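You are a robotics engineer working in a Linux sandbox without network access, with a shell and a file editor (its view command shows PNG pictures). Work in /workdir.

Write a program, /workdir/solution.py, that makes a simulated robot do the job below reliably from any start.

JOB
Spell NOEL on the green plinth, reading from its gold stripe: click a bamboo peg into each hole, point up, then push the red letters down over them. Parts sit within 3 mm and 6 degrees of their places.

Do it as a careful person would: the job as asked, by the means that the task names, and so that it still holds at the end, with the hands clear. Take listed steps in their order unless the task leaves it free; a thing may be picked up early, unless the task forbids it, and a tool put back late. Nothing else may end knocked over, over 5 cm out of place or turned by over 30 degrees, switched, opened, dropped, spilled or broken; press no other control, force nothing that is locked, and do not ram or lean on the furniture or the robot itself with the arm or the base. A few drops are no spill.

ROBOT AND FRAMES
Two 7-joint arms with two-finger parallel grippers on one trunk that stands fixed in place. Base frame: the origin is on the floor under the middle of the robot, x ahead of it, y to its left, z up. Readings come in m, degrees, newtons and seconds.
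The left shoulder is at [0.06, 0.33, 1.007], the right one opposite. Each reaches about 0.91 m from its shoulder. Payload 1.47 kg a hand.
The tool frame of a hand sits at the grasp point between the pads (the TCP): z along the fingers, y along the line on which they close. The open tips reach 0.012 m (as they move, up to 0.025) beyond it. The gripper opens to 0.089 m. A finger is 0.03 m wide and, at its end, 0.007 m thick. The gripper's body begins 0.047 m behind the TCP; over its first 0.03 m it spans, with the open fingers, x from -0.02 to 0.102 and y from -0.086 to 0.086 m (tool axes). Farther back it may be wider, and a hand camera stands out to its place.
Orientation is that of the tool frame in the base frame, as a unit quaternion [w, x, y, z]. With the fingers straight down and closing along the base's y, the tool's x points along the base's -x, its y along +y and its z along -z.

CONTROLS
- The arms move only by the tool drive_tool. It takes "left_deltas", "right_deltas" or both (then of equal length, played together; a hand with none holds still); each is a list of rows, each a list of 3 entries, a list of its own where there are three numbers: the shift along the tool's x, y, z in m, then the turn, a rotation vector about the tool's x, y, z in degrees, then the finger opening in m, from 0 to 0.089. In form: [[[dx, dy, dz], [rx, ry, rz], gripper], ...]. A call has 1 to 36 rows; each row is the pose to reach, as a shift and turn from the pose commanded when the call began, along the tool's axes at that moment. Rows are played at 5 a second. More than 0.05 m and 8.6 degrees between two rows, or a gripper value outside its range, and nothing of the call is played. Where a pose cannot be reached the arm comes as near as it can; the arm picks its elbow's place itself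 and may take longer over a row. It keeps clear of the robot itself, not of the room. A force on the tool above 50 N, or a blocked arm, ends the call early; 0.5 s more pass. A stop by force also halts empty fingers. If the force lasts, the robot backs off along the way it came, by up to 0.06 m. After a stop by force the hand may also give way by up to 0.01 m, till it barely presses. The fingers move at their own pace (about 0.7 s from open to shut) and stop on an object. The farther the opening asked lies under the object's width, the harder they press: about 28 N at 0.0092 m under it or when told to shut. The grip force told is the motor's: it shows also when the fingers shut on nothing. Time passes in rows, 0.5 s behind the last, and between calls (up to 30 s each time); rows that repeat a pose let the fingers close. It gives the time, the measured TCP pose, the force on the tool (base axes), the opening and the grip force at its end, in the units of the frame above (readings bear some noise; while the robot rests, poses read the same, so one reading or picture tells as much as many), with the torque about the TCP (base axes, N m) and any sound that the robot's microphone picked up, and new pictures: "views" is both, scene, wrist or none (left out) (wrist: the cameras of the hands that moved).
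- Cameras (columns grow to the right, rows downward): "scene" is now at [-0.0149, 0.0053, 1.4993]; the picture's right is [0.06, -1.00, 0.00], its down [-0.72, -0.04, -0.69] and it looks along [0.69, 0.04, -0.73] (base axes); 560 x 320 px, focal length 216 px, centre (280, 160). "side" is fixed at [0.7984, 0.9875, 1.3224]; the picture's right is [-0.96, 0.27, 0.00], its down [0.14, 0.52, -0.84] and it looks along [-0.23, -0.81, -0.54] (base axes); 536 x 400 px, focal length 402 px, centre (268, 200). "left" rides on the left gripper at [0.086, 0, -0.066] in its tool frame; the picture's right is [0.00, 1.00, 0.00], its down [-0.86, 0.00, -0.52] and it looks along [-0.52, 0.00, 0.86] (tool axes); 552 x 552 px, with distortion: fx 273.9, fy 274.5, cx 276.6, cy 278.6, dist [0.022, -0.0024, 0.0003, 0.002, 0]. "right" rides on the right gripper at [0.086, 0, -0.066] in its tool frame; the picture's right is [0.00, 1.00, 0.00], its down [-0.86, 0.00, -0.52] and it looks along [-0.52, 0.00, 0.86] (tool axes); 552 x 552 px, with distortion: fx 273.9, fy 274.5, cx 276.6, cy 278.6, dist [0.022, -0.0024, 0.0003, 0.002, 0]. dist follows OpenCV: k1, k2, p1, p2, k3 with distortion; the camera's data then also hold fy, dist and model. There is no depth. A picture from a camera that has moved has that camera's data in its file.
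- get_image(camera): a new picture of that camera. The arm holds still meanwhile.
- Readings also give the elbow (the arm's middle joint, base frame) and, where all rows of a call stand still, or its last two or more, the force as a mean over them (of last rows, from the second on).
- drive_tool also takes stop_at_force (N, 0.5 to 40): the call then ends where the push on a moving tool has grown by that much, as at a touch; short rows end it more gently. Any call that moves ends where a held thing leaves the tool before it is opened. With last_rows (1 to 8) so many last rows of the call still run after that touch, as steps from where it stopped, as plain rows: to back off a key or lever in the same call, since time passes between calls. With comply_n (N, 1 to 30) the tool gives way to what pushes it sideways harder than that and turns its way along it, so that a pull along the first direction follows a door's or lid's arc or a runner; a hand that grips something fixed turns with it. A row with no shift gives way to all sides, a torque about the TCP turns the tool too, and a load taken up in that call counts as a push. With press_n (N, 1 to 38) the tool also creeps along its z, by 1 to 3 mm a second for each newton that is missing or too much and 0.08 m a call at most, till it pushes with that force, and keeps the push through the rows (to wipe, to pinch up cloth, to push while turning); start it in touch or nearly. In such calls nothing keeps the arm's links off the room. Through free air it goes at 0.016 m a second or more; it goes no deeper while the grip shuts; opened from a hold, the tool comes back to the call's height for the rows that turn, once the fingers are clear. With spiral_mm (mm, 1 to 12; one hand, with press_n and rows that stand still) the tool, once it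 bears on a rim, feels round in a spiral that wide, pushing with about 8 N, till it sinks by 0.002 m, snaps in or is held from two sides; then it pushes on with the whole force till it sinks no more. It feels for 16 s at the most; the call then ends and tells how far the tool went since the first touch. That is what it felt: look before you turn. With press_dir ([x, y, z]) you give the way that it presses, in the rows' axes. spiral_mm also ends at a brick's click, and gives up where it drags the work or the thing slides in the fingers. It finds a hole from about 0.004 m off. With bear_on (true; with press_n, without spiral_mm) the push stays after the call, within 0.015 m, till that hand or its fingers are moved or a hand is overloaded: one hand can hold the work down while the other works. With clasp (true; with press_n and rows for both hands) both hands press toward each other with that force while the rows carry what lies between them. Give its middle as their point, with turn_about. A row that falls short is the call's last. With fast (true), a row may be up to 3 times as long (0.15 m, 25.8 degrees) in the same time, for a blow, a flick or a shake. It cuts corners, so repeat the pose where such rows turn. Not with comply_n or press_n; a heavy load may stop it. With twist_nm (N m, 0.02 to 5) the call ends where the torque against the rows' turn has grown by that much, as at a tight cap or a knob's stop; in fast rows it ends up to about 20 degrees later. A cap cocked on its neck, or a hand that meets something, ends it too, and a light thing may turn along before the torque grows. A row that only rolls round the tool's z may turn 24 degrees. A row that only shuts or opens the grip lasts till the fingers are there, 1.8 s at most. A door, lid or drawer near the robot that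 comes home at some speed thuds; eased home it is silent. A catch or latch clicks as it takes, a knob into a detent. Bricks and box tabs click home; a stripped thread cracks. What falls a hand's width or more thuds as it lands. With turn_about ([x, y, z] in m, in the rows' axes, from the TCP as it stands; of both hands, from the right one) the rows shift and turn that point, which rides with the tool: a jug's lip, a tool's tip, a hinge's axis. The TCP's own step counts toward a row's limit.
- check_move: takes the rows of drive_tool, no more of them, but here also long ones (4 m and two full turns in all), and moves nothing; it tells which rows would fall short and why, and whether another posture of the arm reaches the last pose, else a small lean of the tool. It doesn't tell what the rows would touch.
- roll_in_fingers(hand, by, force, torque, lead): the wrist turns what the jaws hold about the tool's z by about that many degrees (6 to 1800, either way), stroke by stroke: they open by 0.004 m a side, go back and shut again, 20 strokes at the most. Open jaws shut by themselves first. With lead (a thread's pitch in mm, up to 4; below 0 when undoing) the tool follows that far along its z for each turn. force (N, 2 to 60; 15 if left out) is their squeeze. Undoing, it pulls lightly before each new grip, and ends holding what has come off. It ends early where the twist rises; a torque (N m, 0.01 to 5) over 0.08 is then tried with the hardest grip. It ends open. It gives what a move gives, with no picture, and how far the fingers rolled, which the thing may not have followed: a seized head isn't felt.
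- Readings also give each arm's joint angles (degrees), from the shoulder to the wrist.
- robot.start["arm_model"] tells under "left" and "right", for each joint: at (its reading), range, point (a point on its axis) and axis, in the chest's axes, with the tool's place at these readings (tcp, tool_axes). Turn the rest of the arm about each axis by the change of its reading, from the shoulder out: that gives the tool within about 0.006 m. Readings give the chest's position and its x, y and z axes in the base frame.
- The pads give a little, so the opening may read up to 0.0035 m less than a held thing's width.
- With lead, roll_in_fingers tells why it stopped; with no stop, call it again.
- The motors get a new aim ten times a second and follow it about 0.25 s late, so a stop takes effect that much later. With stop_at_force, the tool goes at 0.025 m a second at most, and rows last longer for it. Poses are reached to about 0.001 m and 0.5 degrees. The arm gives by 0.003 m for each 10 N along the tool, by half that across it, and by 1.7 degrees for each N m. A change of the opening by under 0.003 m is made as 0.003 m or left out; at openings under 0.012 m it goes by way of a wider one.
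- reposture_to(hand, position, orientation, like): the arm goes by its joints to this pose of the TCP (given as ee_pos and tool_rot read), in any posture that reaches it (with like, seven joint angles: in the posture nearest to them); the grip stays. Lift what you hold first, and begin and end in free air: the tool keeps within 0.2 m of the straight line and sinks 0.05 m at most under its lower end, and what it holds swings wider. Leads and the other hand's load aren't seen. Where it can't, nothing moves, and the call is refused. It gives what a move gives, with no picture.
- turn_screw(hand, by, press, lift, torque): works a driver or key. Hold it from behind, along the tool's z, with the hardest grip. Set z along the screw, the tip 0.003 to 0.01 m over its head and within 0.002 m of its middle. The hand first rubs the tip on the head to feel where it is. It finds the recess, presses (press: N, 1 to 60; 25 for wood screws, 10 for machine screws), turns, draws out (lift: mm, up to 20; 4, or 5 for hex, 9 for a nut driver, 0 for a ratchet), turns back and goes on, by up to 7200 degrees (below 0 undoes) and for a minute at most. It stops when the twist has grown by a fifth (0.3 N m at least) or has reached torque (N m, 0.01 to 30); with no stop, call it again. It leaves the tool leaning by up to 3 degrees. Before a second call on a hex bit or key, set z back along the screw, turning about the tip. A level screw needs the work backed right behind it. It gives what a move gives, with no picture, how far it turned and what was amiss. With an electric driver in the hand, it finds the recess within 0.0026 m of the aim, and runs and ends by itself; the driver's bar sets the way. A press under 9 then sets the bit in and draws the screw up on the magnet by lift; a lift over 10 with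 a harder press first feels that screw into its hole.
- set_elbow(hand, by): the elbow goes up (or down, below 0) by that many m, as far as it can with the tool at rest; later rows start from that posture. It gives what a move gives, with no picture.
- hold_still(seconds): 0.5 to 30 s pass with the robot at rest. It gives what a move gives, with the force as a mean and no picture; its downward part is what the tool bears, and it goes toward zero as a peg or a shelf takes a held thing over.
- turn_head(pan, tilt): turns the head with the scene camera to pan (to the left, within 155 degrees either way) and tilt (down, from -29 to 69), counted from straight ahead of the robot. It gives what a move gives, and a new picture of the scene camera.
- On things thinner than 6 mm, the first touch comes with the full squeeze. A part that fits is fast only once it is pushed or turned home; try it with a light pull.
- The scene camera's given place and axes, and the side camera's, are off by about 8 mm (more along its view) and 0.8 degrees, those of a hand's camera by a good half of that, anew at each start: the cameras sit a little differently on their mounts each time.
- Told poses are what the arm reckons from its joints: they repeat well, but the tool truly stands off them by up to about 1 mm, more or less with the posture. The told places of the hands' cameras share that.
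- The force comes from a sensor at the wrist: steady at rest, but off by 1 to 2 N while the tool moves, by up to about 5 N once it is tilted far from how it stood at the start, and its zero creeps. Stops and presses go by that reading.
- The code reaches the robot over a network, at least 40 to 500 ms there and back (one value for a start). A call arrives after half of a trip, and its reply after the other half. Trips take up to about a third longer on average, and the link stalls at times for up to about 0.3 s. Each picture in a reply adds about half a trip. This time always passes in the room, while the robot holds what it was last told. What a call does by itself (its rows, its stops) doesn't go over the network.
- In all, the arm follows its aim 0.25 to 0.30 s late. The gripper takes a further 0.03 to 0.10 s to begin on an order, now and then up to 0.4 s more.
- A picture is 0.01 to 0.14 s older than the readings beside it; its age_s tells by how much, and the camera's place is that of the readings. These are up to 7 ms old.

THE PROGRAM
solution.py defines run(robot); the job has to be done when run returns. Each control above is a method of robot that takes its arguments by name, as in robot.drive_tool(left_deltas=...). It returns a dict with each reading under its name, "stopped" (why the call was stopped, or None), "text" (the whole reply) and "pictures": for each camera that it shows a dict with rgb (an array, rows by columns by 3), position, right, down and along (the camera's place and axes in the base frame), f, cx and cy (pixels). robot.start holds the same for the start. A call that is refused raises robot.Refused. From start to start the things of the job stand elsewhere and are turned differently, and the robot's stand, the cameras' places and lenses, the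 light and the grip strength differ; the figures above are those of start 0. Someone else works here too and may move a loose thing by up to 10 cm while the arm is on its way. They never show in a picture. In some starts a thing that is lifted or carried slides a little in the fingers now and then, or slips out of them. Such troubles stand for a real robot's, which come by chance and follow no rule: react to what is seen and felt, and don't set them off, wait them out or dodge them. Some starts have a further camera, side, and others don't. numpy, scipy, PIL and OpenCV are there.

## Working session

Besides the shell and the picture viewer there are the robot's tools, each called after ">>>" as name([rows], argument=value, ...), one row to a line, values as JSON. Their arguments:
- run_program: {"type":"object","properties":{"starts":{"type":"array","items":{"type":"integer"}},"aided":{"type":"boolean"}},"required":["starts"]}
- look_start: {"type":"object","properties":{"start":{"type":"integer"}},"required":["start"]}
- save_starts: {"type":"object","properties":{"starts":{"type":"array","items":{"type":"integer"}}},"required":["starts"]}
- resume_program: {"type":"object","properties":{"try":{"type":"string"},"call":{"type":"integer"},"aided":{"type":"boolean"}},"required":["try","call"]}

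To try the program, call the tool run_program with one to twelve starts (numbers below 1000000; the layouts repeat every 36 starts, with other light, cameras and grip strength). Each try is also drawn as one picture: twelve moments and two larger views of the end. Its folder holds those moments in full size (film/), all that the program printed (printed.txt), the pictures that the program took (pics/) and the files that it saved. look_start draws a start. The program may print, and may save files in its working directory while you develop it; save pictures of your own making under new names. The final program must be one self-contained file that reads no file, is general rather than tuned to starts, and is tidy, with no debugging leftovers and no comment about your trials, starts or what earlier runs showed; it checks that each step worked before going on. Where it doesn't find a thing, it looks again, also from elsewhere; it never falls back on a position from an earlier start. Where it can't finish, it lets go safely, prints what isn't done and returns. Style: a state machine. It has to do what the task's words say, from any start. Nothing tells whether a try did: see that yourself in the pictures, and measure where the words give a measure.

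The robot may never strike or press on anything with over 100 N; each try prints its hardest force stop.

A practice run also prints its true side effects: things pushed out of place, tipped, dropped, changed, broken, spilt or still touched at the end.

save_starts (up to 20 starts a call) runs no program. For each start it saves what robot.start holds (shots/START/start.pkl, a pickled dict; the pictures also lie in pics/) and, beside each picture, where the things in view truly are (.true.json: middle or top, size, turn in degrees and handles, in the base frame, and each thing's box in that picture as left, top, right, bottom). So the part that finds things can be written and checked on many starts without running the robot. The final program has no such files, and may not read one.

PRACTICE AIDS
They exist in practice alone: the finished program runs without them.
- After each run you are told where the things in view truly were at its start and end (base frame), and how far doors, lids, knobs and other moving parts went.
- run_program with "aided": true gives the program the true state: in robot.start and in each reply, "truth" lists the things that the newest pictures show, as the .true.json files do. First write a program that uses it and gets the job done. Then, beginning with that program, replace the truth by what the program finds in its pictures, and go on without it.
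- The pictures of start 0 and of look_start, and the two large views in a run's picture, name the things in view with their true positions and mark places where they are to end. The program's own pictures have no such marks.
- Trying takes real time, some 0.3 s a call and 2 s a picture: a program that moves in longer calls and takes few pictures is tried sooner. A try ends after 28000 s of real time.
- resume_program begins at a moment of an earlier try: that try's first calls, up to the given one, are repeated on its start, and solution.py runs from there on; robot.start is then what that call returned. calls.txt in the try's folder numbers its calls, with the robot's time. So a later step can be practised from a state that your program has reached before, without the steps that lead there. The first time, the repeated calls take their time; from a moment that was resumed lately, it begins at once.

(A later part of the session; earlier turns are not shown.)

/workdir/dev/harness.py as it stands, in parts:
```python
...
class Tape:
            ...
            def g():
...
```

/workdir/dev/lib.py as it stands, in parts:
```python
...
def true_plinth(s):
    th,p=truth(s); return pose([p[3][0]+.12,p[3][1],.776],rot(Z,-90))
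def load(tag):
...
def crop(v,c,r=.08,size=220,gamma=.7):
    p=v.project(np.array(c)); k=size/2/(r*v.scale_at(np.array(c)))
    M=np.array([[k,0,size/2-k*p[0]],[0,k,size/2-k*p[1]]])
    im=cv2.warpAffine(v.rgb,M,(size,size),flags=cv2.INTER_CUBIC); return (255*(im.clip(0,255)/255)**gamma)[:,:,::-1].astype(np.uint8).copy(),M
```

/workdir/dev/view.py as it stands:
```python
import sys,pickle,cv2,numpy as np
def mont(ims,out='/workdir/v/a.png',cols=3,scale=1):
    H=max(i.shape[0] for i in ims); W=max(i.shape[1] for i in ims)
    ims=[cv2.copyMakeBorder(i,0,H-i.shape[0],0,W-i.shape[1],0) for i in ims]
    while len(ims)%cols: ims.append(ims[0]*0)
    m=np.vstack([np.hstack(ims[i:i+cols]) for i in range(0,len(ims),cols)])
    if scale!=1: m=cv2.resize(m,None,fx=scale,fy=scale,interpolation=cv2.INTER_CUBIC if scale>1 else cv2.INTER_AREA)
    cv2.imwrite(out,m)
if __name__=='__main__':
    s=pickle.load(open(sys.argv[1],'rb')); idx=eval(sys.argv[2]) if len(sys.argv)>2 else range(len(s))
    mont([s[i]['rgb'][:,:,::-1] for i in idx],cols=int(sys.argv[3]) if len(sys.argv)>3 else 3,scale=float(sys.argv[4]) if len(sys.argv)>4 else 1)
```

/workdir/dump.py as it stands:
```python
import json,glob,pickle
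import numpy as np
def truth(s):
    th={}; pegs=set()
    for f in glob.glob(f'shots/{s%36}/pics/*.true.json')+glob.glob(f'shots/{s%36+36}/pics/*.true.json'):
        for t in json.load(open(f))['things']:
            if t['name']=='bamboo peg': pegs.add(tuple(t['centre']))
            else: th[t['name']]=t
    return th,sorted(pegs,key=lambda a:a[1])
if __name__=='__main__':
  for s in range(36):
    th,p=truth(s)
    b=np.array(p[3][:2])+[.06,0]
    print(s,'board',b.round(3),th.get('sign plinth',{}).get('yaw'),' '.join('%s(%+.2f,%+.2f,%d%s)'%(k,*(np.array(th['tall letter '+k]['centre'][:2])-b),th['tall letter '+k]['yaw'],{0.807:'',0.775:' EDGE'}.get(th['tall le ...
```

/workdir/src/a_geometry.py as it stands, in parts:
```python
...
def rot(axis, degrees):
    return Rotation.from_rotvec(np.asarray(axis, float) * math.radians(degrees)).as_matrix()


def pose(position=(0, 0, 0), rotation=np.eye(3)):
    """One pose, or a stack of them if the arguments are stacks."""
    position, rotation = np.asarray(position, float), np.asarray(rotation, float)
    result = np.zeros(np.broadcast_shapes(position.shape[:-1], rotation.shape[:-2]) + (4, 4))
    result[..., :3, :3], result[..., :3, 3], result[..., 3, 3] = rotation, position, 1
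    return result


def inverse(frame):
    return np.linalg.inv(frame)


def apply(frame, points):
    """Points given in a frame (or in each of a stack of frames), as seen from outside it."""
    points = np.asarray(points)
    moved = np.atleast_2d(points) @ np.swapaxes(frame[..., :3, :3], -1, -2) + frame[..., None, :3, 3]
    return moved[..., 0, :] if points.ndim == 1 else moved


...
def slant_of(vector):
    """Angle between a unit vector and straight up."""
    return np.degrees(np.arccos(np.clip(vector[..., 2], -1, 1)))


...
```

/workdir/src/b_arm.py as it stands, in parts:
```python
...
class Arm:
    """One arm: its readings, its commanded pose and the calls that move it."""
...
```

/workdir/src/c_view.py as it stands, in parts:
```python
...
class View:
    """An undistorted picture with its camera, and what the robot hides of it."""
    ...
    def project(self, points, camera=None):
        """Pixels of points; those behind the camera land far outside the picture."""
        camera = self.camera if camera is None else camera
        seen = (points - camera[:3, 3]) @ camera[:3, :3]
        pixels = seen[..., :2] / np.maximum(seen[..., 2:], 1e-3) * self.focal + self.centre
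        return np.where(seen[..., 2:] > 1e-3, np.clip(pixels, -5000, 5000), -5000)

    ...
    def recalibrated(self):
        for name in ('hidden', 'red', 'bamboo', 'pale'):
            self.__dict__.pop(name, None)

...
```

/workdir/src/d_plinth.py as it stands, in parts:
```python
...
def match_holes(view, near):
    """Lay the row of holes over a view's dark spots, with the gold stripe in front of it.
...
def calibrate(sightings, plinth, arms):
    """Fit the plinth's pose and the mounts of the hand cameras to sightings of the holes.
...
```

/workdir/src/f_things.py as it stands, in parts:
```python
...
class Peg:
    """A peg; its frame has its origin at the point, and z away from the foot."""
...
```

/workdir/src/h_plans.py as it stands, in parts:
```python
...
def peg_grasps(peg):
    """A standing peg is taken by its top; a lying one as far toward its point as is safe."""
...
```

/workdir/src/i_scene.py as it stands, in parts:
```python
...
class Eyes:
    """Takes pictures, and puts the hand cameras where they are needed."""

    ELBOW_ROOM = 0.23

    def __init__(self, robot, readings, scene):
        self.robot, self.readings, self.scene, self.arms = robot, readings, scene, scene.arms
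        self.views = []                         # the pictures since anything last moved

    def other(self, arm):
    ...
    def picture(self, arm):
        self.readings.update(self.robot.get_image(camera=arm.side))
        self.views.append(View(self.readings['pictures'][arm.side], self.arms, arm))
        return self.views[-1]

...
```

>>> run_program(starts=[2,3,7,14], aided=true)

```text
start 2: the program ran to its end; ended at 411 s after 175 calls; force stops 0; side effects: none; picture: runs/014_start2/film.png
truly, at the start (base frame, m): tall letter n middle [0.488, -0.346, 0.807], turned 132.0 degrees; tall letter o middle [0.561, 0.326, 0.807], turned 79.0 degrees; tall letter e middle [0.625, -0.249, 0.807], turned -139.0 degrees; tall letter l middle [0.552, 0.243, 0.807], turned 174.0 degrees; bamboo peg middle [0.475, 0.1, 0.771], turned -90.0 degrees; bamboo peg middle [0.475, 0.06, 0.771], turned -90.0 degrees; bamboo peg middle [0.475, 0.02, 0.771], turned -90.0 degrees; bamboo peg middle [0.475, -0.02, 0.771], turned -90.0 degrees; bamboo peg middle [0.475, -0.06, 0.771], turned -90.0 degrees; bamboo peg middle [0.475, -0.1, 0.771], turned -90.0 degrees; bamboo peg middle [0.475, -0.14, 0.771], turned -90.0 degrees; sign plinth middle [0.595, -0.02, 0.764], turned -90.0 degrees; sign kit board middle [0.535, -0.02, 0.752], turned -90.0 degrees; foam letter b middle [0.783, -0.044, 0.761], turned 171.0 degrees; number one template middle [0.803, 0.166, 0.74], turned -90.0 degrees; set square middle [0.786, 0.091, 0.741], turned -178.0 degrees
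truly, at the end (base frame, m): tall letter n middle [0.488, -0.346, 0.807], turned 132.0 degrees; tall letter o middle [0.561, 0.326, 0.807], turned 79.0 degrees; tall letter e middle [0.625, -0.249, 0.807], turned -139.0 degrees; tall letter l middle [0.552, 0.243, 0.807], turned 174.0 degrees; bamboo peg middle [0.604, 0.128, 0.78], turned 166.0 degrees; bamboo peg middle [0.475, 0.06, 0.771], turned -90.0 degrees; bamboo peg middle [0.475, 0.02, 0.771], turned -90.0 degrees; bamboo peg middle [0.475, -0.02, 0.771], turned -90.0 degrees; bamboo peg middle [0.475, -0.06, 0.771], turned -90.0 degrees; bamboo peg middle [0.475, -0.1, 0.771], turned -90.0 degrees; bamboo peg middle [0.475, -0.14, 0.771], turned -90.0 degrees; foam crumb middle [0.71, 0.076, 0.741], turned -150.0 degrees; sign plinth middle [0.596, -0.019, 0.764], turned -90.0 degrees; sign kit board middle [0.535, -0.02, 0.752], turned -90.0 degrees; number one template middle [0.803, 0.166, 0.74], turned -90.0 degrees; number seven template middle [0.787, 0.221, 0.74], turned -98.0 degrees
truly, parts that move: second pink pin box lid turns from 0 (shut) to 95 (open) degrees: -0 at the start, -0 to -0 on the way, -0 at the end
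t=410 calls=175 The peg has not gone into its hole. | The thing has moved by 40 mm in the fingers. | The thing has moved by 49 mm in the fingers. | The peg has not gone into its hole. | The thing has moved by 41 mm in the fingers. | The thing in the hand is not seen well. | GRIP: the fingers shut to 0 mm |         ~~~~~~~^^
  File "solution.py", line 1626, in run
    state = getattr(self, state.name.lower())()
  File "solution.py", line 2133, in g
    nxt = f(); m = job.move; cpu = time.process_time() - t0
  File "solution.py", line 1785, in find_pegs
    raise NotImplementedError
NotImplementedError

start 3: the program ran to its end; ended at 85 s after 50 calls; force stops 0; side effects: none; picture: runs/014_start3/film.png
truly, at the start (base frame, m): tall letter n middle [0.54, -0.29, 0.807], turned -107.0 degrees; tall letter o middle [0.686, 0.391, 0.807], turned -52.0 degrees; tall letter e middle [0.647, -0.29, 0.807], turned -50.0 degrees; tall letter l middle [0.586, 0.301, 0.807], turned -95.0 degrees; bamboo peg middle [0.525, 0.15, 0.771], turned -90.0 degrees; bamboo peg middle [0.525, 0.11, 0.771], turned -90.0 degrees; bamboo peg middle [0.525, 0.07, 0.771], turned -90.0 degrees; bamboo peg middle [0.525, 0.03, 0.771], turned -90.0 degrees; bamboo peg middle [0.525, -0.01, 0.771], turned -90.0 degrees; bamboo peg middle [0.525, -0.05, 0.771], turned -90.0 degrees; bamboo peg middle [0.525, -0.09, 0.771], turned -90.0 degrees; sign kit board middle [0.585, 0.03, 0.752], turned -90.0 degrees; sign plinth middle [0.645, 0.03, 0.764], turned -90.0 degrees
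truly, at the end (base frame, m): tall letter n middle [0.54, -0.29, 0.807], turned -107.0 degrees; tall letter o middle [0.686, 0.391, 0.807], turned -52.0 degrees; tall letter e middle [0.647, -0.29, 0.807], turned -50.0 degrees; tall letter l middle [0.586, 0.301, 0.807], turned -95.0 degrees; bamboo peg middle [0.646, 0.178, 0.791], turned -90.0 degrees; bamboo peg middle [0.525, 0.11, 0.771], turned -90.0 degrees; bamboo peg middle [0.525, 0.07, 0.771], turned -90.0 degrees; bamboo peg middle [0.525, 0.03, 0.771], turned -90.0 degrees; bamboo peg middle [0.525, -0.01, 0.771], turned -90.0 degrees; bamboo peg middle [0.525, -0.05, 0.771], turned -90.0 degrees; bamboo peg middle [0.525, -0.09, 0.771], turned -90.0 degrees; foam crumb middle [0.76, 0.126, 0.741], turned -150.0 degrees; sign plinth middle [0.645, 0.03, 0.764], turned -90.0 degrees; sign kit board middle [0.585, 0.03, 0.752], turned -90.0 degrees; number one template middle [0.853, 0.216, 0.74], turned -90.0 degrees; number seven template middle [0.837, 0.271, 0.74], turned -98.0 degrees
truly, parts that move: second pink pin box lid turns from 0 (shut) to 95 (open) degrees: -0 at the start, -0 to -0 on the way, -0 at the end
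t=85 calls=50 CHECK_GRIP: there is no way on with the thing in the hand | The thing has moved by 23 mm in the fingers. | RECOVER: there is no way on with the thing in the hand | The thing has moved by 27 mm in the fingers. | RECOVER: there is no way on with the thing in the hand | The thing has moved by 24 mm in the fingers. | RECOVER: there is no way on with the thing in the hand |         ~~~~~~~^^
  File "solution.py", line 1626, in run
    state = getattr(self, state.name.lower())()
  File "solution.py", line 2133, in g
    nxt = f(); m = job.move; cpu = time.process_time() - t0
  File "solution.py", line 1785, in find_pegs
    raise NotImplementedError
NotImplementedError

start 7: the program ran to its end; ended at 490 s after 302 calls; force stops 0; side effects: none; picture: runs/014_start7/film.png
truly, at the start (base frame, m): tall letter n middle [0.47, 0.16, 0.807], turned 82.0 degrees; tall letter o middle [0.682, 0.457, 0.807], turned 72.0 degrees; tall letter e middle [0.665, -0.047, 0.807], turned -166.0 degrees; tall letter l middle [0.53, 0.472, 0.807], turned -19.0 degrees; bamboo peg middle [0.525, 0.3, 0.771], turned -90.0 degrees; bamboo peg middle [0.525, 0.26, 0.771], turned -90.0 degrees; bamboo peg middle [0.525, 0.22, 0.771], turned -90.0 degrees; bamboo peg middle [0.525, 0.18, 0.771], turned -90.0 degrees; bamboo peg middle [0.525, 0.14, 0.771], turned -90.0 degrees; bamboo peg middle [0.525, 0.1, 0.771], turned -90.0 degrees; bamboo peg middle [0.525, 0.06, 0.771], turned -90.0 degrees; sign kit board middle [0.585, 0.18, 0.752], turned -90.0 degrees; sign plinth middle [0.645, 0.18, 0.764], turned -90.0 degrees
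truly, at the end (base frame, m): tall letter n middle [0.645, 0.302, 0.831], turned -90.0 degrees; tall letter o middle [0.644, 0.22, 0.831], turned -90.0 degrees; tall letter e middle [0.644, 0.138, 0.831], turned -90.0 degrees; tall letter l middle [0.645, 0.056, 0.831], turned -90.0 degrees; bamboo peg middle [0.644, 0.327, 0.777], turned -90.0 degrees; bamboo peg middle [0.644, 0.277, 0.776], turned -89.0 degrees; bamboo peg middle [0.644, 0.22, 0.776], turned -82.0 degrees; bamboo peg middle [0.644, 0.158, 0.777], turned -91.0 degrees; bamboo peg middle [0.644, 0.126, 0.777], turned -43.0 degrees; bamboo peg middle [0.644, 0.078, 0.776], turned -82.0 degrees; bamboo peg middle [0.644, 0.037, 0.776], turned -91.0 degrees
t=490 calls=302 The thing in the hand is not seen well. | The O does not go down over its pegs. | The thing has moved by 5 mm in the fingers. | The thing has moved by 4 mm in the fingers. | The E does not go down over its pegs. | The thing has moved by 3 mm in the fingers. | The L does not go down over its pegs. | NOEL stands on its pegs.

start 14: the program ran to its end; ended at 197 s after 94 calls; force stops 0; side effects: none; picture: runs/014_start14/film.png
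truly, at the start (base frame, m): tall letter n middle [0.546, -0.24, 0.807], turned 149.0 degrees; tall letter o middle [0.459, 0.292, 0.807], turned -11.0 degrees; tall letter e middle [0.527, -0.316, 0.807], turned -146.0 degrees; tall letter l middle [0.566, 0.222, 0.807], turned 117.0 degrees; bamboo peg middle [0.475, 0.1, 0.771], turned -90.0 degrees; bamboo peg middle [0.475, 0.06, 0.771], turned -90.0 degrees; bamboo peg middle [0.475, 0.02, 0.771], turned -90.0 degrees; bamboo peg middle [0.475, -0.02, 0.771], turned -90.0 degrees; bamboo peg middle [0.475, -0.06, 0.771], turned -90.0 degrees; bamboo peg middle [0.475, -0.1, 0.771], turned -90.0 degrees; bamboo peg middle [0.475, -0.14, 0.771], turned -90.0 degrees; sign kit board middle [0.535, -0.02, 0.752], turned -90.0 degrees; sign plinth middle [0.595, -0.02, 0.764], turned -90.0 degrees; letter x template middle [0.729, 0.343, 0.741], turned -90.0 degrees
truly, at the end (base frame, m): tall letter n middle [0.546, -0.24, 0.807], turned 149.0 degrees; tall letter o middle [0.459, 0.292, 0.807], turned -11.0 degrees; tall letter e middle [0.527, -0.316, 0.807], turned -146.0 degrees; tall letter l middle [0.566, 0.222, 0.807], turned 117.0 degrees; bamboo peg middle [0.596, 0.129, 0.776], turned -88.0 degrees; bamboo peg middle [0.602, 0.088, 0.78], turned 16.0 degrees; bamboo peg middle [0.475, 0.02, 0.771], turned -90.0 degrees; bamboo peg middle [0.475, -0.02, 0.771], turned -90.0 degrees; bamboo peg middle [0.475, -0.06, 0.771], turned -90.0 degrees; bamboo peg middle [0.475, -0.1, 0.771], turned -90.0 degrees; bamboo peg middle [0.475, -0.14, 0.771], turned -90.0 degrees; sign plinth middle [0.596, -0.019, 0.764], turned -90.0 degrees; sign kit board middle [0.535, -0.02, 0.752], turned -90.0 degrees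; foam crumb middle [0.71, 0.076, 0.741], turned -150.0 degrees; foam letter b middle [0.783, -0.044, 0.761], turned 171.0 degrees; set square middle [0.786, 0.091, 0.741], turned -178.0 degrees
truly, parts that move: second pink pin box lid turns from 0 (shut) to 95 (open) degrees: -0 at the start, -0 to -0 on the way, -0 at the end
t=197 calls=94 The thing has moved by 1 mm in the fingers. | The thing has moved by 1 mm in the fingers. | The thing has moved by 11 mm in the fingers. | The peg has not gone into its hole. | The thing has moved by 8 mm in the fingers. | The thing in the hand is not seen well. | GRIP: the fingers shut to 0 mm |         ~~~~~~~^^
  File "solution.py", line 1626, in run
    state = getattr(self, state.name.lower())()
  File "solution.py", line 2133, in g
    nxt = f(); m = job.move; cpu = time.process_time() - t0
  File "solution.py", line 1785, in find_pegs
    raise NotImplementedError
NotImplementedError
```

```bash
cd /workdir; cut -c1-230 runs/014_start3/log.txt | head -60; echo ======; cut -c1-230 runs/014_start14/log.txt | sed -n 20,90p
```

```text
0s [0] FIND_PLINTH
0s [0] SURVEY
    [1] reposture_to {}
    [3] reposture_to {}
    [14] reposture_to {}
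    [29] reposture_to {}
    peg height -1.1 err [0.5, 0.7, 1.5] tilt 0/0
    peg height -1.4 err [0.3, 0.7, 1.5] tilt 0/0
    peg height -1.3 err [0.1, 0.7, 1.5] tilt 0/0
    peg height -1.3 err [-0.0, 0.7, 1.5] tilt 0/0
    peg height -1.4 err [-0.2, 0.7, 1.5] tilt 0/0
    peg height -1.9 err [-0.4, 0.7, 1.5] tilt 0/0
    peg height -2.7 err [-0.5, 0.7, 1.5] tilt 0/0
    plinth [645.0, 30.2, 777.5] -90.23 pegs 7 [0.645, 0.03, 0.764]
59s [31] CHOOSE
59s [31] FIND_LETTERS
    cpu 3.9
    N [320.4, -104.2, 30.8] err [-0.5, 0.3, 1.3] yaw -106/-107.0 tilt 0/0
    E [320.6, 2.6, 31.3] err [-0.7, -0.4, 1.9] yaw -51/-50.0 tilt 0/0
    O [-361.2, 40.6, 31.1] err [1.1, 0.2, 1.6] yaw 130/-52.0 tilt 0/0
    L [-270.8, -59.2, 31.4] err [0.9, 0.2, 1.9] yaw -95/-95.0 tilt 0/0
59s [31] CHOOSE
    MOVE peg left 15/135 > 15/129 from [-120.0, -120.0, 14.0] to [-148.0, 0.0, 20.0] lean 0 rows 4
59s [31] APPROACH
72s [36] GRIP
    w 8.0
76s [38] CARRY
78s [39] CHECK_GRIP
    slip foot [-7.1, 12.6, 22.5] angle 68.1 fit err [1.5, -2.3, 11.9] tilt 68/1 nominal err [-0.2, 0.5, 1.3] tilt 0/1
  !! The thing has moved by 27 mm in the fingers.
  !! CHECK_GRIP: there is no way on with the thing in the hand
78s [41] RECOVER
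    slip foot [-8.2, 14.5, 16.1] angle 66.8 fit err [0.2, -0.2, 5.9] tilt 67/1 nominal err [-0.2, 0.5, 1.3] tilt 0/1
  !! The thing has moved by 23 mm in the fingers.
  !! RECOVER: there is no way on with the thing in the hand
78s [43] RECOVER
    slip foot [-9.6, 17.0, 18.4] angle 67.8 fit err [-1.1, 2.1, 7.9] tilt 68/1 nominal err [-0.2, 0.5, 1.3] tilt 0/1
  !! The thing has moved by 27 mm in the fingers.
  !! RECOVER: there is no way on with the thing in the hand
78s [45] RECOVER
    slip foot [-8.6, 15.2, 16.7] angle 68.0 fit err [-0.0, 0.3, 6.1] tilt 68/1 nominal err [-0.2, 0.5, 1.3] tilt 0/1
  !! The thing has moved by 24 mm in the fingers.
  !! RECOVER: there is no way on with the thing in the hand
78s [47] RECOVER
    [48] drive_tool {'stopped': "stopped in row 5 (left hand): the force on the tool changed by as much as was asked; the commanded pose now lies on the row's line, as far along as the tool got"}
85s [50] CHOOSE
85s [50] FIND_PEGS
Traceback (most recent call last):
  File "solution.py", line 2162, in run
    try: job.run()
         ~~~~~~~^^
  File "solution.py", line 1626, in run
    state = getattr(self, state.name.lower())()
  File "solution.py", line 2133, in g
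    nxt = f(); m = job.move; cpu = time.process_time() - t0
  File "solution.py", line 1785, in find_pegs
    raise NotImplementedError
NotImplementedError

======
    E [294.4, -68.5, 30.8] err [-0.7, 1.5, 1.3] yaw -144/-146.0 tilt 0/0
    O [-311.9, -135.7, 31.1] err [-0.3, -0.3, 1.7] yaw 169/-11.0 tilt 0/0
69s [31] CHOOSE
    MOVE peg left 15/137 > 15/128 from [-120.0, -120.0, 14.0] to [-148.0, 0.0, 20.0] lean 0 rows 4
69s [31] APPROACH
82s [36] GRIP
    w 8.0
88s [38] CARRY
91s [39] CHECK_GRIP
  !! The thing in the hand is not seen well.
    slip foot [0.0, 0.0, 0.0] angle 0.0 fit err [0.5, 0.0, 2.0] tilt 0/1 nominal err [0.5, 0.0, 2.0] tilt 0/1
91s [41] PRESS_PEG
    [43] drive_tool {'stopped': 'stopped in row 16 (left hand): it sank and bears again, or is held from two sides; the commanded pose is now the measured one', 'the left tool went since the first touch': [0.0002, -0.0007, -0.0183
    off [1.0, -0.7, -6.8] [0.0, 0.7, 3.4] w 8.0
98s [43] LET_GO
102s [45] CHOOSE
    MOVE peg left 15/141 > 15/132 from [-80.0, -120.0, 14.0] to [-98.0, 0.0, 20.0] lean 0 rows 4
102s [45] APPROACH
106s [49] GRIP
    w 8.0
111s [51] CARRY
114s [52] CHECK_GRIP
    slip foot [-1.3, 5.0, 1.1] angle 8.5 fit err [-0.3, 1.5, 2.5] tilt 8/0 nominal err [0.3, -0.8, 1.7] tilt 0/0
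  !! The thing has moved by 5 mm in the fingers.
    MOVE peg left 14/132 > 6/131 from [-97.6, 0.1, 50.7] to [-98.0, 0.0, 20.0] lean 0 rows 2
117s [55] CARRY
118s [56] CHECK_GRIP
    slip foot [0.4, -1.5, -0.5] angle -5.1 fit err [-0.9, 3.1, 1.4] tilt 5/8 nominal err [-0.8, 2.9, 2.0] tilt 0/8
  !! The thing has moved by 2 mm in the fingers.
    MOVE peg left 6/131 > 11/132 from [-99.8, -0.5, 49.3] to [-98.0, 0.0, 20.0] lean 0 rows 1
118s [58] CARRY
121s [59] CHECK_GRIP
    slip foot [-0.2, 0.7, -0.2] angle 6.0 fit err [-0.3, 0.8, 1.7] tilt 6/3 nominal err [-0.6, 2.0, 2.1] tilt 0/3
  !! The thing has moved by 1 mm in the fingers.
    MOVE peg left 11/132 > 5/131 from [-94.8, 0.9, 49.5] to [-98.0, 0.0, 20.0] lean 0 rows 1
121s [61] CARRY
124s [62] CHECK_GRIP
    slip foot [0.1, -0.5, 0.5] angle -5.2 fit err [-0.4, 2.1, 2.1] tilt 5/9 nominal err [-0.1, 1.0, 1.8] tilt 0/9
  !! The thing has moved by 1 mm in the fingers.
    MOVE peg left 5/131 > 10/132 from [-100.8, -0.7, 50.3] to [-98.0, 0.0, 20.0] lean 0 rows 1
124s [64] CARRY
127s [65] CHECK_GRIP
    slip foot [-0.3, 1.2, 0.5] angle 8.9 fit err [-0.5, 0.4, 1.8] tilt 9/4 nominal err [-1.0, 2.0, 1.5] tilt 0/4
  !! The thing has moved by 1 mm in the fingers.
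    MOVE peg left 10/132 > 1/130 from [-93.5, 1.2, 50.1] to [-98.0, 0.0, 20.0] lean 0 rows 2
127s [67] CARRY
130s [68] CHECK_GRIP
    slip foot [0.4, -1.3, -0.2] angle -14.7 fit err [-1.1, 3.5, 1.2] tilt 14/13 nominal err [-0.1, 0.2, 2.0] tilt 0/13
  !! The thing has moved by 1 mm in the fingers.
130s [70] PRESS_PEG
    [72] drive_tool {'the left tool went since the first touch': [0.0001, 0.0038, -0.0076]}
    slip foot [1.4, -4.8, 10.1] angle -17.2 fit err [0.2, 1.2, 5.2] tilt 17/26 nominal err [0.3, 0.7, -4.0] tilt 0/26
  !! The thing has moved by 11 mm in the fingers.
  !! The peg has not gone into its hole.
    off [1.8, 3.5, 30.0] [0.0, 0.1, -0.3] w 8.0
157s [77] CHECK_GRIP
    slip foot [1.0, -3.3, 7.1] angle -16.9 fit err [-0.3, 2.3, 1.8] tilt 17/25 nominal err [0.2, 0.4, -4.4] tilt 0/25
  !! The thing has moved by 8 mm in the fingers.
157s [79] PRESS_PEG
    [81] drive_tool {'the left tool went since the first touch': [-0.0014, 0.0063, -0.0138]}
  !! The thing in the hand is not seen well.
    slip foot [0.0, 0.0, 0.0] angle 0.0 fit err [-0.0, 1.4, -9.6] tilt 0/68 nominal err [-0.0, 1.4, -9.6] tilt 0/68
    off [-0.6, 6.6, -2.2] [-5.5, -0.7, 8.0] w 8.0
178s [83] LET_GO
187s [87] CHOOSE
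    MOVE peg left 15/132 > 15/132 from [-98.0, 0.0, 20.0] to [-98.0, 0.0, 20.0] lean 0 rows 1
187s [87] APPROACH
188s [90] GRIP
  !! GRIP: the fingers shut to 0 mm
197s [94] RECOVER
197s [94] CHOOSE
```

```bash
cd /workdir; cut -c1-230 runs/014_start2/log.txt | sed -n 22,70p; echo =====; cut -c1-200 runs/014_start7/log.txt | grep -vE "^[0-9]+s .* (CHOOSE|APPROACH|GRIP|CARRY|LET_GO|CHECK_GRIP)$" | sed -n 20,150p
```

```text
56s [31] CHOOSE
    MOVE peg left 15/97 > 15/90 from [-120.0, -120.0, 14.0] to [-148.0, 0.0, 20.0] lean 0 rows 5
56s [31] APPROACH
68s [36] GRIP
    w 8.2
72s [38] CARRY
74s [39] CHECK_GRIP
    slip foot [-0.4, -1.6, 0.1] angle 9.2 fit err [-1.2, -3.6, -0.3] tilt 9/1 nominal err [0.0, 1.0, -0.1] tilt 0/1
  !! The thing has moved by 2 mm in the fingers.
    MOVE peg left 14/91 > 24/85 from [-140.5, -2.0, 49.6] to [-148.0, 0.0, 20.0] lean 0 rows 2
74s [41] CARRY
76s [42] CHECK_GRIP
    slip foot [-0.8, -2.8, -1.6] angle -14.2 fit err [-0.2, -2.4, -1.1] tilt 14/9 nominal err [-0.7, -4.0, 1.1] tilt 0/9
  !! The thing has moved by 3 mm in the fingers.
    MOVE peg left 24/87 > 9/92 from [-154.2, 1.7, 47.2] to [-148.0, 0.0, 20.0] lean 0 rows 3
76s [44] CARRY
78s [45] CHECK_GRIP
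    slip foot [1.2, 4.7, 5.6] angle 3.8 fit err [0.0, 2.0, 3.9] tilt 4/5 nominal err [-0.9, -1.5, -1.6] tilt 0/5
  !! The thing has moved by 7 mm in the fingers.
    MOVE peg left 9/92 > 13/90 from [-150.2, 0.6, 55.5] to [-148.0, 0.0, 20.0] lean 0 rows 1
78s [47] CARRY
80s [48] CHECK_GRIP
    slip foot [-0.8, -2.9, -3.3] angle 5.7 fit err [-0.8, -3.1, 0.0] tilt 6/1 nominal err [0.4, 1.5, 3.4] tilt 0/1
  !! The thing has moved by 4 mm in the fingers.
    MOVE peg left 13/91 > 19/88 from [-141.5, -1.7, 46.5] to [-148.0, 0.0, 20.0] lean 0 rows 1
80s [50] CARRY
81s [51] CHECK_GRIP
    slip foot [-0.5, -1.8, -1.2] angle -7.1 fit err [-0.3, -1.6, -0.9] tilt 7/5 nominal err [-0.4, -2.0, 0.5] tilt 0/5
  !! The thing has moved by 2 mm in the fingers.
    MOVE peg left 19/89 > 12/91 from [-150.7, 0.7, 48.5] to [-148.0, 0.0, 20.0] lean 0 rows 2
81s [53] CARRY
83s [54] CHECK_GRIP
    slip foot [2.1, 7.7, 6.6] angle 38.5 fit err [-1.9, -5.1, 0.8] tilt 38/2 nominal err [-0.9, -1.3, -1.7] tilt 0/2
  !! The thing has moved by 10 mm in the fingers.
83s [56] PRESS_PEG
    [58] drive_tool {'stopped': 'stopped in row 16 (left hand): it sank and bears again, or is held from two sides; the commanded pose is now the measured one', 'the left tool went since the first touch': [-0.0042, -0.0099, -0.013
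    slip foot [3.4, 13.1, 14.6] angle 64.0 fit err [-2.1, -6.6, -6.3] tilt 64/30 nominal err [-1.1, -3.2, -10.4] tilt 1/30
  !! The thing has moved by 20 mm in the fingers.
  !! The peg has not gone into its hole.
    off [-2.6, -9.8, 29.6] [-0.3, 0.4, -0.1] w 8.2
104s [61] CHECK_GRIP
    slip foot [3.9, 15.2, 16.5] angle 47.4 fit err [-1.0, -1.9, 0.3] tilt 47/30 nominal err [-1.3, -3.5, -10.2] tilt 1/30
  !! The thing has moved by 23 mm in the fingers.
104s [63] PRESS_PEG
    [65] drive_tool {'stopped': 'stopped in row 16 (left hand): it sank and bears again, or is held from two sides; the commanded pose is now the measured one', 'the left tool went since the first touch': [0.0021, -0.0081, -0.0146
    slip foot [7.2, 27.6, 40.3] angle 81.0 fit err [1.5, 8.7, 6.7] tilt 84/74 nominal err [-1.2, -1.6, -16.5] tilt 3/74
  !! The thing has moved by 49 mm in the fingers.
  !! The peg has not gone into its hole.
    off [3.3, -7.9, 29.6] [-0.2, 0.3, -0.1] w 7.4
=====
    N [20.1, -175.0, 31.1] err [-0.1, 0.7, 0.2] yaw 82/82.0 tilt 0/0
    O [-277.6, 37.0, 30.9] err [0.3, 1.1, 0.1] yaw 72/72.0 tilt 0/0
    L [-292.7, -115.0, 31.3] err [0.3, 1.4, 0.4] yaw -18/-19.0 tilt 0/0
    MOVE peg left 15/132 > 15/130 from [-120.0, -120.0, 14.0] to [-148.0, 0.0, 20.0] lean 0 rows 4
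    w 8.1
    slip foot [-0.3, 0.3, 2.6] angle -6.3 fit err [-1.4, 3.0, 2.6] tilt 6/1 nominal err [0.4, 1.2, 0.2] tilt 0/1
  !! The thing has moved by 3 mm in the fingers.
    MOVE peg left 14/130 > 8/132 from [-151.3, -3.3, 52.4] to [-148.0, 0.0, 20.0] lean 0 rows 1
    slip foot [1.5, -1.5, -2.8] angle 2.1 fit err [0.3, 0.1, 0.1] tilt 2/6 nominal err [-1.7, 2.1, 2.9] tilt 0/6
  !! The thing has moved by 4 mm in the fingers.
    MOVE peg left 8/133 > 10/131 from [-145.5, 2.5, 47.2] to [-148.0, 0.0, 20.0] lean 0 rows 1
    slip foot [-1.7, 1.6, 2.6] angle -2.1 fit err [-2.5, 2.0, 3.0] tilt 2/4 nominal err [-0.3, -0.2, 0.5] tilt 0/4
  !! The thing has moved by 3 mm in the fingers.
    MOVE peg left 10/132 > 8/132 from [-150.6, -2.6, 52.5] to [-148.0, 0.0, 20.0] lean 0 rows 1
    slip foot [0.6, -0.6, -1.3] angle 0.4 fit err [-1.5, 1.0, 2.1] tilt 1/7 nominal err [-2.2, 1.7, 3.4] tilt 0/7
102s [64] PRESS_PEG
    [66] drive_tool {'stopped': 'stopped in row 16 (left hand): it sank and bears again, or is held from two sides; the commanded pose is now the measured one', 'the left tool went since the first tou
    off [-1.2, 0.5, -4.4] [-0.6, 0.8, 1.2] w 8.1
    MOVE peg left 15/138 > 15/135 from [-80.0, -120.0, 14.0] to [-98.0, 0.0, 20.0] lean 0 rows 4
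    w 8.1
    slip foot [0.3, -0.3, 2.0] angle -4.8 fit err [-1.4, 1.4, 1.2] tilt 5/2 nominal err [-0.5, 0.6, -0.7] tilt 0/2
122s [76] PRESS_PEG
    [78] drive_tool {'stopped': 'stopped in row 16 (left hand): it sank and bears again, or is held from two sides; the commanded pose is now the measured one', 'the left tool went since the first tou
    off [-0.3, -0.2, -5.7] [-0.3, 0.2, 1.4] w 8.1
    MOVE peg left 15/96 > 15/95 from [-40.0, -120.0, 14.0] to [-41.0, 0.0, 20.0] lean 0 rows 4
    [82] reposture_to {}
    w 8.1
    slip foot [-0.0, -0.9, 1.2] angle -4.8 fit err [-0.1, 2.1, 1.5] tilt 5/1 nominal err [-0.1, 1.4, 0.4] tilt 0/1
144s [91] PRESS_PEG
    [93] drive_tool {'stopped': 'stopped in row 16 (left hand): it sank and bears again, or is held from two sides; the commanded pose is now the measured one', 'the left tool went since the first tou
    off [-0.6, -0.7, -5.9] [0.0, 0.7, 2.2] w 8.1
    MOVE peg left 15/58 > 15/57 from [0.0, -120.0, 14.0] to [21.0, 0.0, 20.0] lean 0 rows 4
    [97] reposture_to {}
    w 8.1
    slip foot [-0.9, -0.9, 0.5] angle -0.7 fit err [-0.8, -0.7, 0.5] tilt 1/0 nominal err [-0.0, 0.0, -0.0] tilt 0/0
170s [106] PRESS_PEG
    [108] drive_tool {'stopped': 'stopped in row 16 (left hand): it sank and bears again, or is held from two sides; the commanded pose is now the measured one', 'the left tool went since the first to
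    off [0.9, 0.1, -5.6] [-1.1, 0.2, 2.9] w 8.1
    MOVE peg left 14/34 > 15/74 from [40.0, -120.0, 14.0] to [53.0, 0.0, 20.0] lean 0 rows 7
    w 8.1
    slip foot [-0.5, -0.9, 0.5] angle -2.3 fit err [-0.1, 0.2, 0.3] tilt 3/1 nominal err [0.0, 0.4, -0.2] tilt 0/1
192s [119] PRESS_PEG
    [121] drive_tool {'stopped': 'stopped in row 16 (left hand): it sank and bears again, or is held from two sides; the commanded pose is now the measured one', 'the left tool went since the first to
    off [-0.5, -0.9, -5.5] [-0.2, 1.1, 1.9] w 8.1
    MOVE peg left 15/134 > 15/130 from [80.0, -120.0, 14.0] to [101.0, 0.0, 20.0] lean 0 rows 4
    w 8.1
    slip foot [0.1, -0.4, 1.6] angle -4.3 fit err [-0.6, 2.7, 1.2] tilt 4/1 nominal err [-0.4, 1.7, -0.3] tilt 0/1
216s [134] PRESS_PEG
    [136] drive_tool {'stopped': 'stopped in row 16 (left hand): it sank and bears again, or is held from two sides; the commanded pose is now the measured one', 'the left tool went since the first to
  !! The thing in the hand is not seen well.
    slip foot [0.0, 0.0, 0.0] angle 0.0 fit err [-0.6, 1.3, -6.9] tilt 0/1 nominal err [-0.6, 1.3, -6.9] tilt 0/1
    off [1.0, -0.2, -6.1] [-0.5, 0.1, 2.4] w 8.1
    MOVE peg left 15/116 > 15/116 from [101.0, 0.0, 20.0] to [101.0, 0.0, 20.0] lean 0 rows 1
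    w 8.1
245s [145] PRESS_PEG
    [146] drive_tool {'stopped': 'stopped in row 11 (left hand): it sank and bears again, or is held from two sides; the commanded pose is now the measured one', 'the left tool went since the first to
    off [0.8, -0.7, -5.4] [-0.3, 0.3, 0.3] w 8.1
    MOVE peg left 15/109 > 15/105 from [120.0, -120.0, 14.0] to [142.0, 0.0, 20.0] lean 0 rows 4
    w 8.1
    slip foot [0.1, 0.3, -0.9] angle -1.0 fit err [0.0, 1.1, -1.4] tilt 1/1 nominal err [-0.1, 0.5, -0.4] tilt 0/1
263s [159] PRESS_PEG
    [161] drive_tool {'stopped': 'stopped in row 16 (left hand): it sank and bears again, or is held from two sides; the commanded pose is now the measured one', 'the left tool went since the first to
    off [1.3, -0.7, -5.7] [-0.2, -0.2, 2.3] w 8.1
272s [163] INSPECT_PEGS
    peg height None err [0.1, 1.5, 0.2] tilt 0/0
    peg height -0.9 err [0.0, 1.5, 1.2] tilt 0/0
    peg height -1.7 err [-0.1, 1.5, 1.2] tilt 0/0
    peg height -0.4 err [-0.1, 1.5, 1.2] tilt 0/0
    peg height -1.2 err [-1.2, 1.5, 1.2] tilt 0/0
    peg height -2.3 err [-1.2, 1.5, 1.2] tilt 0/0
    peg height None err [-1.3, 1.5, 1.2] tilt 0/0
    MOVE O left 0/61 > 0/101 from [-277.6, 37.0, 30.9] to [-41.0, 0.0, 55.0] lean 0 rows 8
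    [171] reposture_to {}
    pre err [0.3, 0.3, 0.1] yaw 72/72.0 tilt 0/0
    w 17.5
    slip foot [0.0, 1.8, 2.3] angle 1.6 fit err [-0.2, 0.4, 1.4] yaw 90/90.0 tilt 1/0 nominal err [-0.2, 0.2, -0.9] yaw 90/90.0 tilt 0/0
305s [180] PUSH_LETTER
    [181] drive_tool {'stopped': "stopped in row 9 (left hand): the force on the tool changed by as much as was asked; the commanded pose now lies on the row's line, as far along as the tool got"}
  !! The O does not go down over its pegs.
    slip foot [-0.0, 1.6, 2.5] angle 1.5 fit err [-0.1, 0.1, 1.0] yaw 90/90.0 tilt 2/1 nominal err [-0.1, -0.0, -1.4] yaw 90/90.0 tilt 0/1
    off [0.0, -31.6, 33.3] [-0.2, 0.1, 0.3] w 30.0
    MOVE O left 0/101 > 0/-81 from [-41.0, 0.0, 87.0] to [-41.0, 0.0, 55.0] lean 0 rows 26
    slip foot [0.0, 1.5, 1.6] angle 0.5 fit err [-0.0, 2.0, 1.0] yaw -90/-90.0 tilt 0/0 nominal err [-0.0, 0.1, -0.7] yaw -90/-90.0 tilt 0/0
316s [187] PUSH_LETTER
    off [-0.1, 0.4, -1.2] [0.1, -1.3, 2.2] w 30.0
    after [-2.4, 1.0, -1.4] err [0.9, 1.9, -1.2] yaw -91/-90.0 tilt 1/0 True
    MOVE N left 0/-75 > 0/92 from [20.1, -175.0, 31.1] to [-123.0, 0.0, 55.0] lean 0 rows 27
    [196] check_move {'left hand would fall short': 'row 28, 29, 30, 31, 32, 33, 34, 35, 36 (row 28: joint 7 at its end (1 is at the shoulder); short by 0.001 m and 52.0 degrees; another posture of th
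    pre err [0.5, 1.8, 0.2] yaw 83/82.0 tilt 0/0
    MOVE N left 15/-69 > 15/88 from [18.9, -174.4, 31.0] to [-123.0, 0.0, 55.0] lean 0 rows 28
    [200] check_move {'left hand would fall short': 'row 28, 29, 30, 31, 32, 33, 34, 35, 36 (row 28: joint 7 at its end (1 is at the shoulder); short by 0.001 m and 53.0 degrees; another posture of th
    pre err [0.3, 1.9, 0.1] yaw 83/82.0 tilt 0/0
    MOVE N left 14/-82 > 15/96 from [18.9, -174.6, 31.0] to [-123.0, 0.0, 55.0] lean 0 rows 28
    [204] check_move {'left hand would fall short': 'row 28, 29, 30, 31, 32, 33, 34, 35, 36 (row 28: joint 7 at its end (1 is at the shoulder); short by 0.001 m and 52.0 degrees; another posture of th
    pre err [0.4, 1.8, 0.0] yaw 82/82.0 tilt 0/0
    MOVE E left 15/-130 > 15/-68 from [227.3, 20.5, 30.5] to [41.0, 0.0, 55.0] lean 0 rows 14
    pre err [1.3, 1.7, -0.3] yaw -166/-166.0 tilt 0/0
    w 17.5
    slip foot [0.0, -2.3, 3.9] angle -3.8 fit err [0.4, -3.0, 3.9] yaw -90/-90.0 tilt 4/1 nominal err [0.4, 3.0, 0.2] yaw -90/-90.0 tilt 0/1
  !! The thing has moved by 5 mm in the fingers.
    MOVE E left 14/-67 > 11/-70 from [47.0, -62.0, 90.8] to [41.0, 0.0, 55.0] lean 0 rows 1
    slip foot [0.0, 1.0, -4.0] angle 0.4 fit err [0.3, -1.3, 1.1] yaw -90/-90.0 tilt 0/3 nominal err [0.3, -2.6, 5.1] yaw -90/-90.0 tilt 0/3
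  !! The thing has moved by 4 mm in the fingers.
    MOVE E left 11/-68 > 11/-70 from [39.7, -62.0, 83.0] to [41.0, 0.0, 55.0] lean 0 rows 1
    slip foot [0.0, -0.2, -0.9] angle 1.5 fit err [-1.2, -1.4, -0.4] yaw -90/-90.0 tilt 1/3 nominal err [-1.2, -2.7, 0.4] yaw -90/-90.0 tilt 0/3
360s [220] PUSH_LETTER
    [222] drive_tool {'stopped': "stopped in row 9 (left hand): the force on the tool changed by as much as was asked; the commanded pose now lies on the row's line, as far along as the tool got"}
  !! The E does not go down over its pegs.
    slip foot [-0.0, 0.3, 1.0] angle -0.0 fit err [-0.3, -1.5, 1.7] yaw -90/-90.0 tilt 0/3 nominal err [-0.3, -1.8, 0.7] yaw -90/-90.0 tilt 0/3
    off [-63.1, -0.3, 32.5] [0.2, 0.2, 0.2] w 30.0
    MOVE E left 11/-68 > 11/-70 from [41.0, -62.0, 87.0] to [41.0, 0.0, 55.0] lean 0 rows 1
    slip foot [-0.0, 0.1, 1.0] angle 0.4 fit err [-0.1, -1.2, 1.6] yaw -90/-90.0 tilt 1/3 nominal err [-0.1, -1.7, 0.6] yaw -90/-90.0 tilt 0/3
370s [228] PUSH_LETTER
    off [-0.2, 0.3, 1.5] [-1.7, 0.6, 8.8] w 30.0
    after [-2.8, 0.4, -2.0] err [0.2, 3.4, -1.9] yaw -90/-90.0 tilt 1/0 False
    MOVE E left 1/-73 > 0/-72 from [38.2, 0.4, 53.0] to [41.0, 0.0, 55.0] lean 0 rows 1
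    pre err [0.2, 3.4, -1.8] yaw -90/-90.0 tilt 1/0
    w 29.7
    slip foot [0.0, -1.1, 2.8] angle -2.8 fit err [-0.3, 0.1, 1.0] yaw -90/-90.0 tilt 3/1 nominal err [-0.3, 3.8, -1.8] yaw -90/-90.0 tilt 0/1
390s [242] PUSH_LETTER
    off [-0.5, 0.9, -1.9] [-1.2, 2.6, 3.9] w 30.0
    after [-1.2, 0.1, -2.1] err [-0.0, 3.7, -1.9] yaw -90/-90.0 tilt 1/0 True
    MOVE N left 0/104 > 0/-87 from [19.0, -174.5, 30.9] to [-123.0, 0.0, 55.0] lean 0 rows 25
    pre err [0.3, 0.4, -0.1] yaw 82/82.0 tilt 0/0
    w 17.5
    slip foot [0.0, 1.3, 2.7] angle -2.1 fit err [-0.3, -0.9, 2.3] yaw -90/-90.0 tilt 2/0 nominal err [-0.3, -0.2, -0.5] yaw -90/-90.0 tilt 0/0
  !! The thing has moved by 3 mm in the fingers.
    MOVE N left 0/-87 > 2/-88 from [-122.3, -62.0, 89.7] to [-123.0, 0.0, 55.0] lean 0 rows 1
    slip foot [0.0, 0.5, -2.3] angle 0.6 fit err [-0.3, 0.4, 0.2] yaw -90/-90.0 tilt 1/2 nominal err [-0.3, -0.8, 2.5] yaw -90/-90.0 tilt 0/2
426s [262] PUSH_LETTER
    off [-0.6, -0.7, 2.7] [-4.0, -0.4, 9.9] w 30.0
```

```bash
cd /workdir; cat > dev/tape.py <<'E'
from lib import *
def read(tag):
    f=open(glob.glob(f'/workdir/runs/{tag}/tape.pkl')[0],'rb'); T=[]
    while True:
        try: T.append(pickle.load(f))
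        except EOFError: return T
class Rec:
    def __init__(s,tag,upto=10**6):
        s.T=read(tag); rd=dict(s.T[0][2]); s.arms=[Arm(None,rd,h) for h in('left','right')]; s.V={}; s.rd=rd
        for n,(name,args,r) in enumerate(s.T[:upto+1]):
            if isinstance(r,dict) and name!='check_move': rd.update(r)
            if name=='get_image':
                a=s.arms[args['camera']=='right']; v=View(r['pictures'][a.side],s.arms,a); v.truth=r.get('truth',[]); v.n=n; v.tools=[x.tool for x in s.arms]; v.widths=[x.width for x in s.arms]; s.V[n]=v
        s.TP=true_plinth(int(tag.split('start')[1])); V=list(s.V.values())[:12]
        s.S=[(v,*m[:2]) for v in V if (m:=match_holes(v,s.TP))]; s.P,s.res=calibrate(s.S,s.TP,s.arms); [v.recalibrated() for v in V]
    def letter(s,v,k):
        for t in v.truth:
            if t['name']=='tall letter '+k.name.lower(): return pose(t['centre'],rot(Z,t['yaw']))
def tile(v,c,r,things=(),chan=None,size=260):
    im,M=crop(v,c,r,size)
    if chan:
        a=cv2.warpAffine(getattr(v,chan),M,(size,size)); im=cv2.cvtColor((128+120*a).astype(np.uint8),cv2.COLOR_GRAY2BGR)
    for k,f,col in things:
        for piece in k.pieces:
            p=v.project(apply(f,piece))@M[:,:2].T+M[:,2]; cv2.polylines(im,[cv2.convexHull(np.rint(p*16).astype(np.int32))],True,col,1,cv2.LINE_AA,4)
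    cv2.putText(im,str(getattr(v,'n','')),(3,14),0,.5,(255,255,255),1); return im
E
cd dev; python - <<'E'
from tape import *
ims=[]; G=peg_grasps(Peg(np.eye(4)))
for tag,ns in(('014_start3',[40]),('014_start14',[40,53]),('014_start2',[40]),('014_start7',[40,105])):
    R=Rec(tag,max(ns)+2)
    for n in ns:
        vs=[v for k,v in R.V.items() if n-1<=k<=n+1][:2]
        T=vs[0].tools[0]; f=min((T@inverse(g.tool) for g in G),key=lambda f:slant_of(f[:3,2])); p=Peg(f)
        for v in vs:
            for ch in(None,'bamboo'): ims.append(tile(v,apply(f,-Z*.019),.04,[(p,f,(0,0,255))],ch,200))
mont(ims,cols=8)
E
```

```text
(no output)
```

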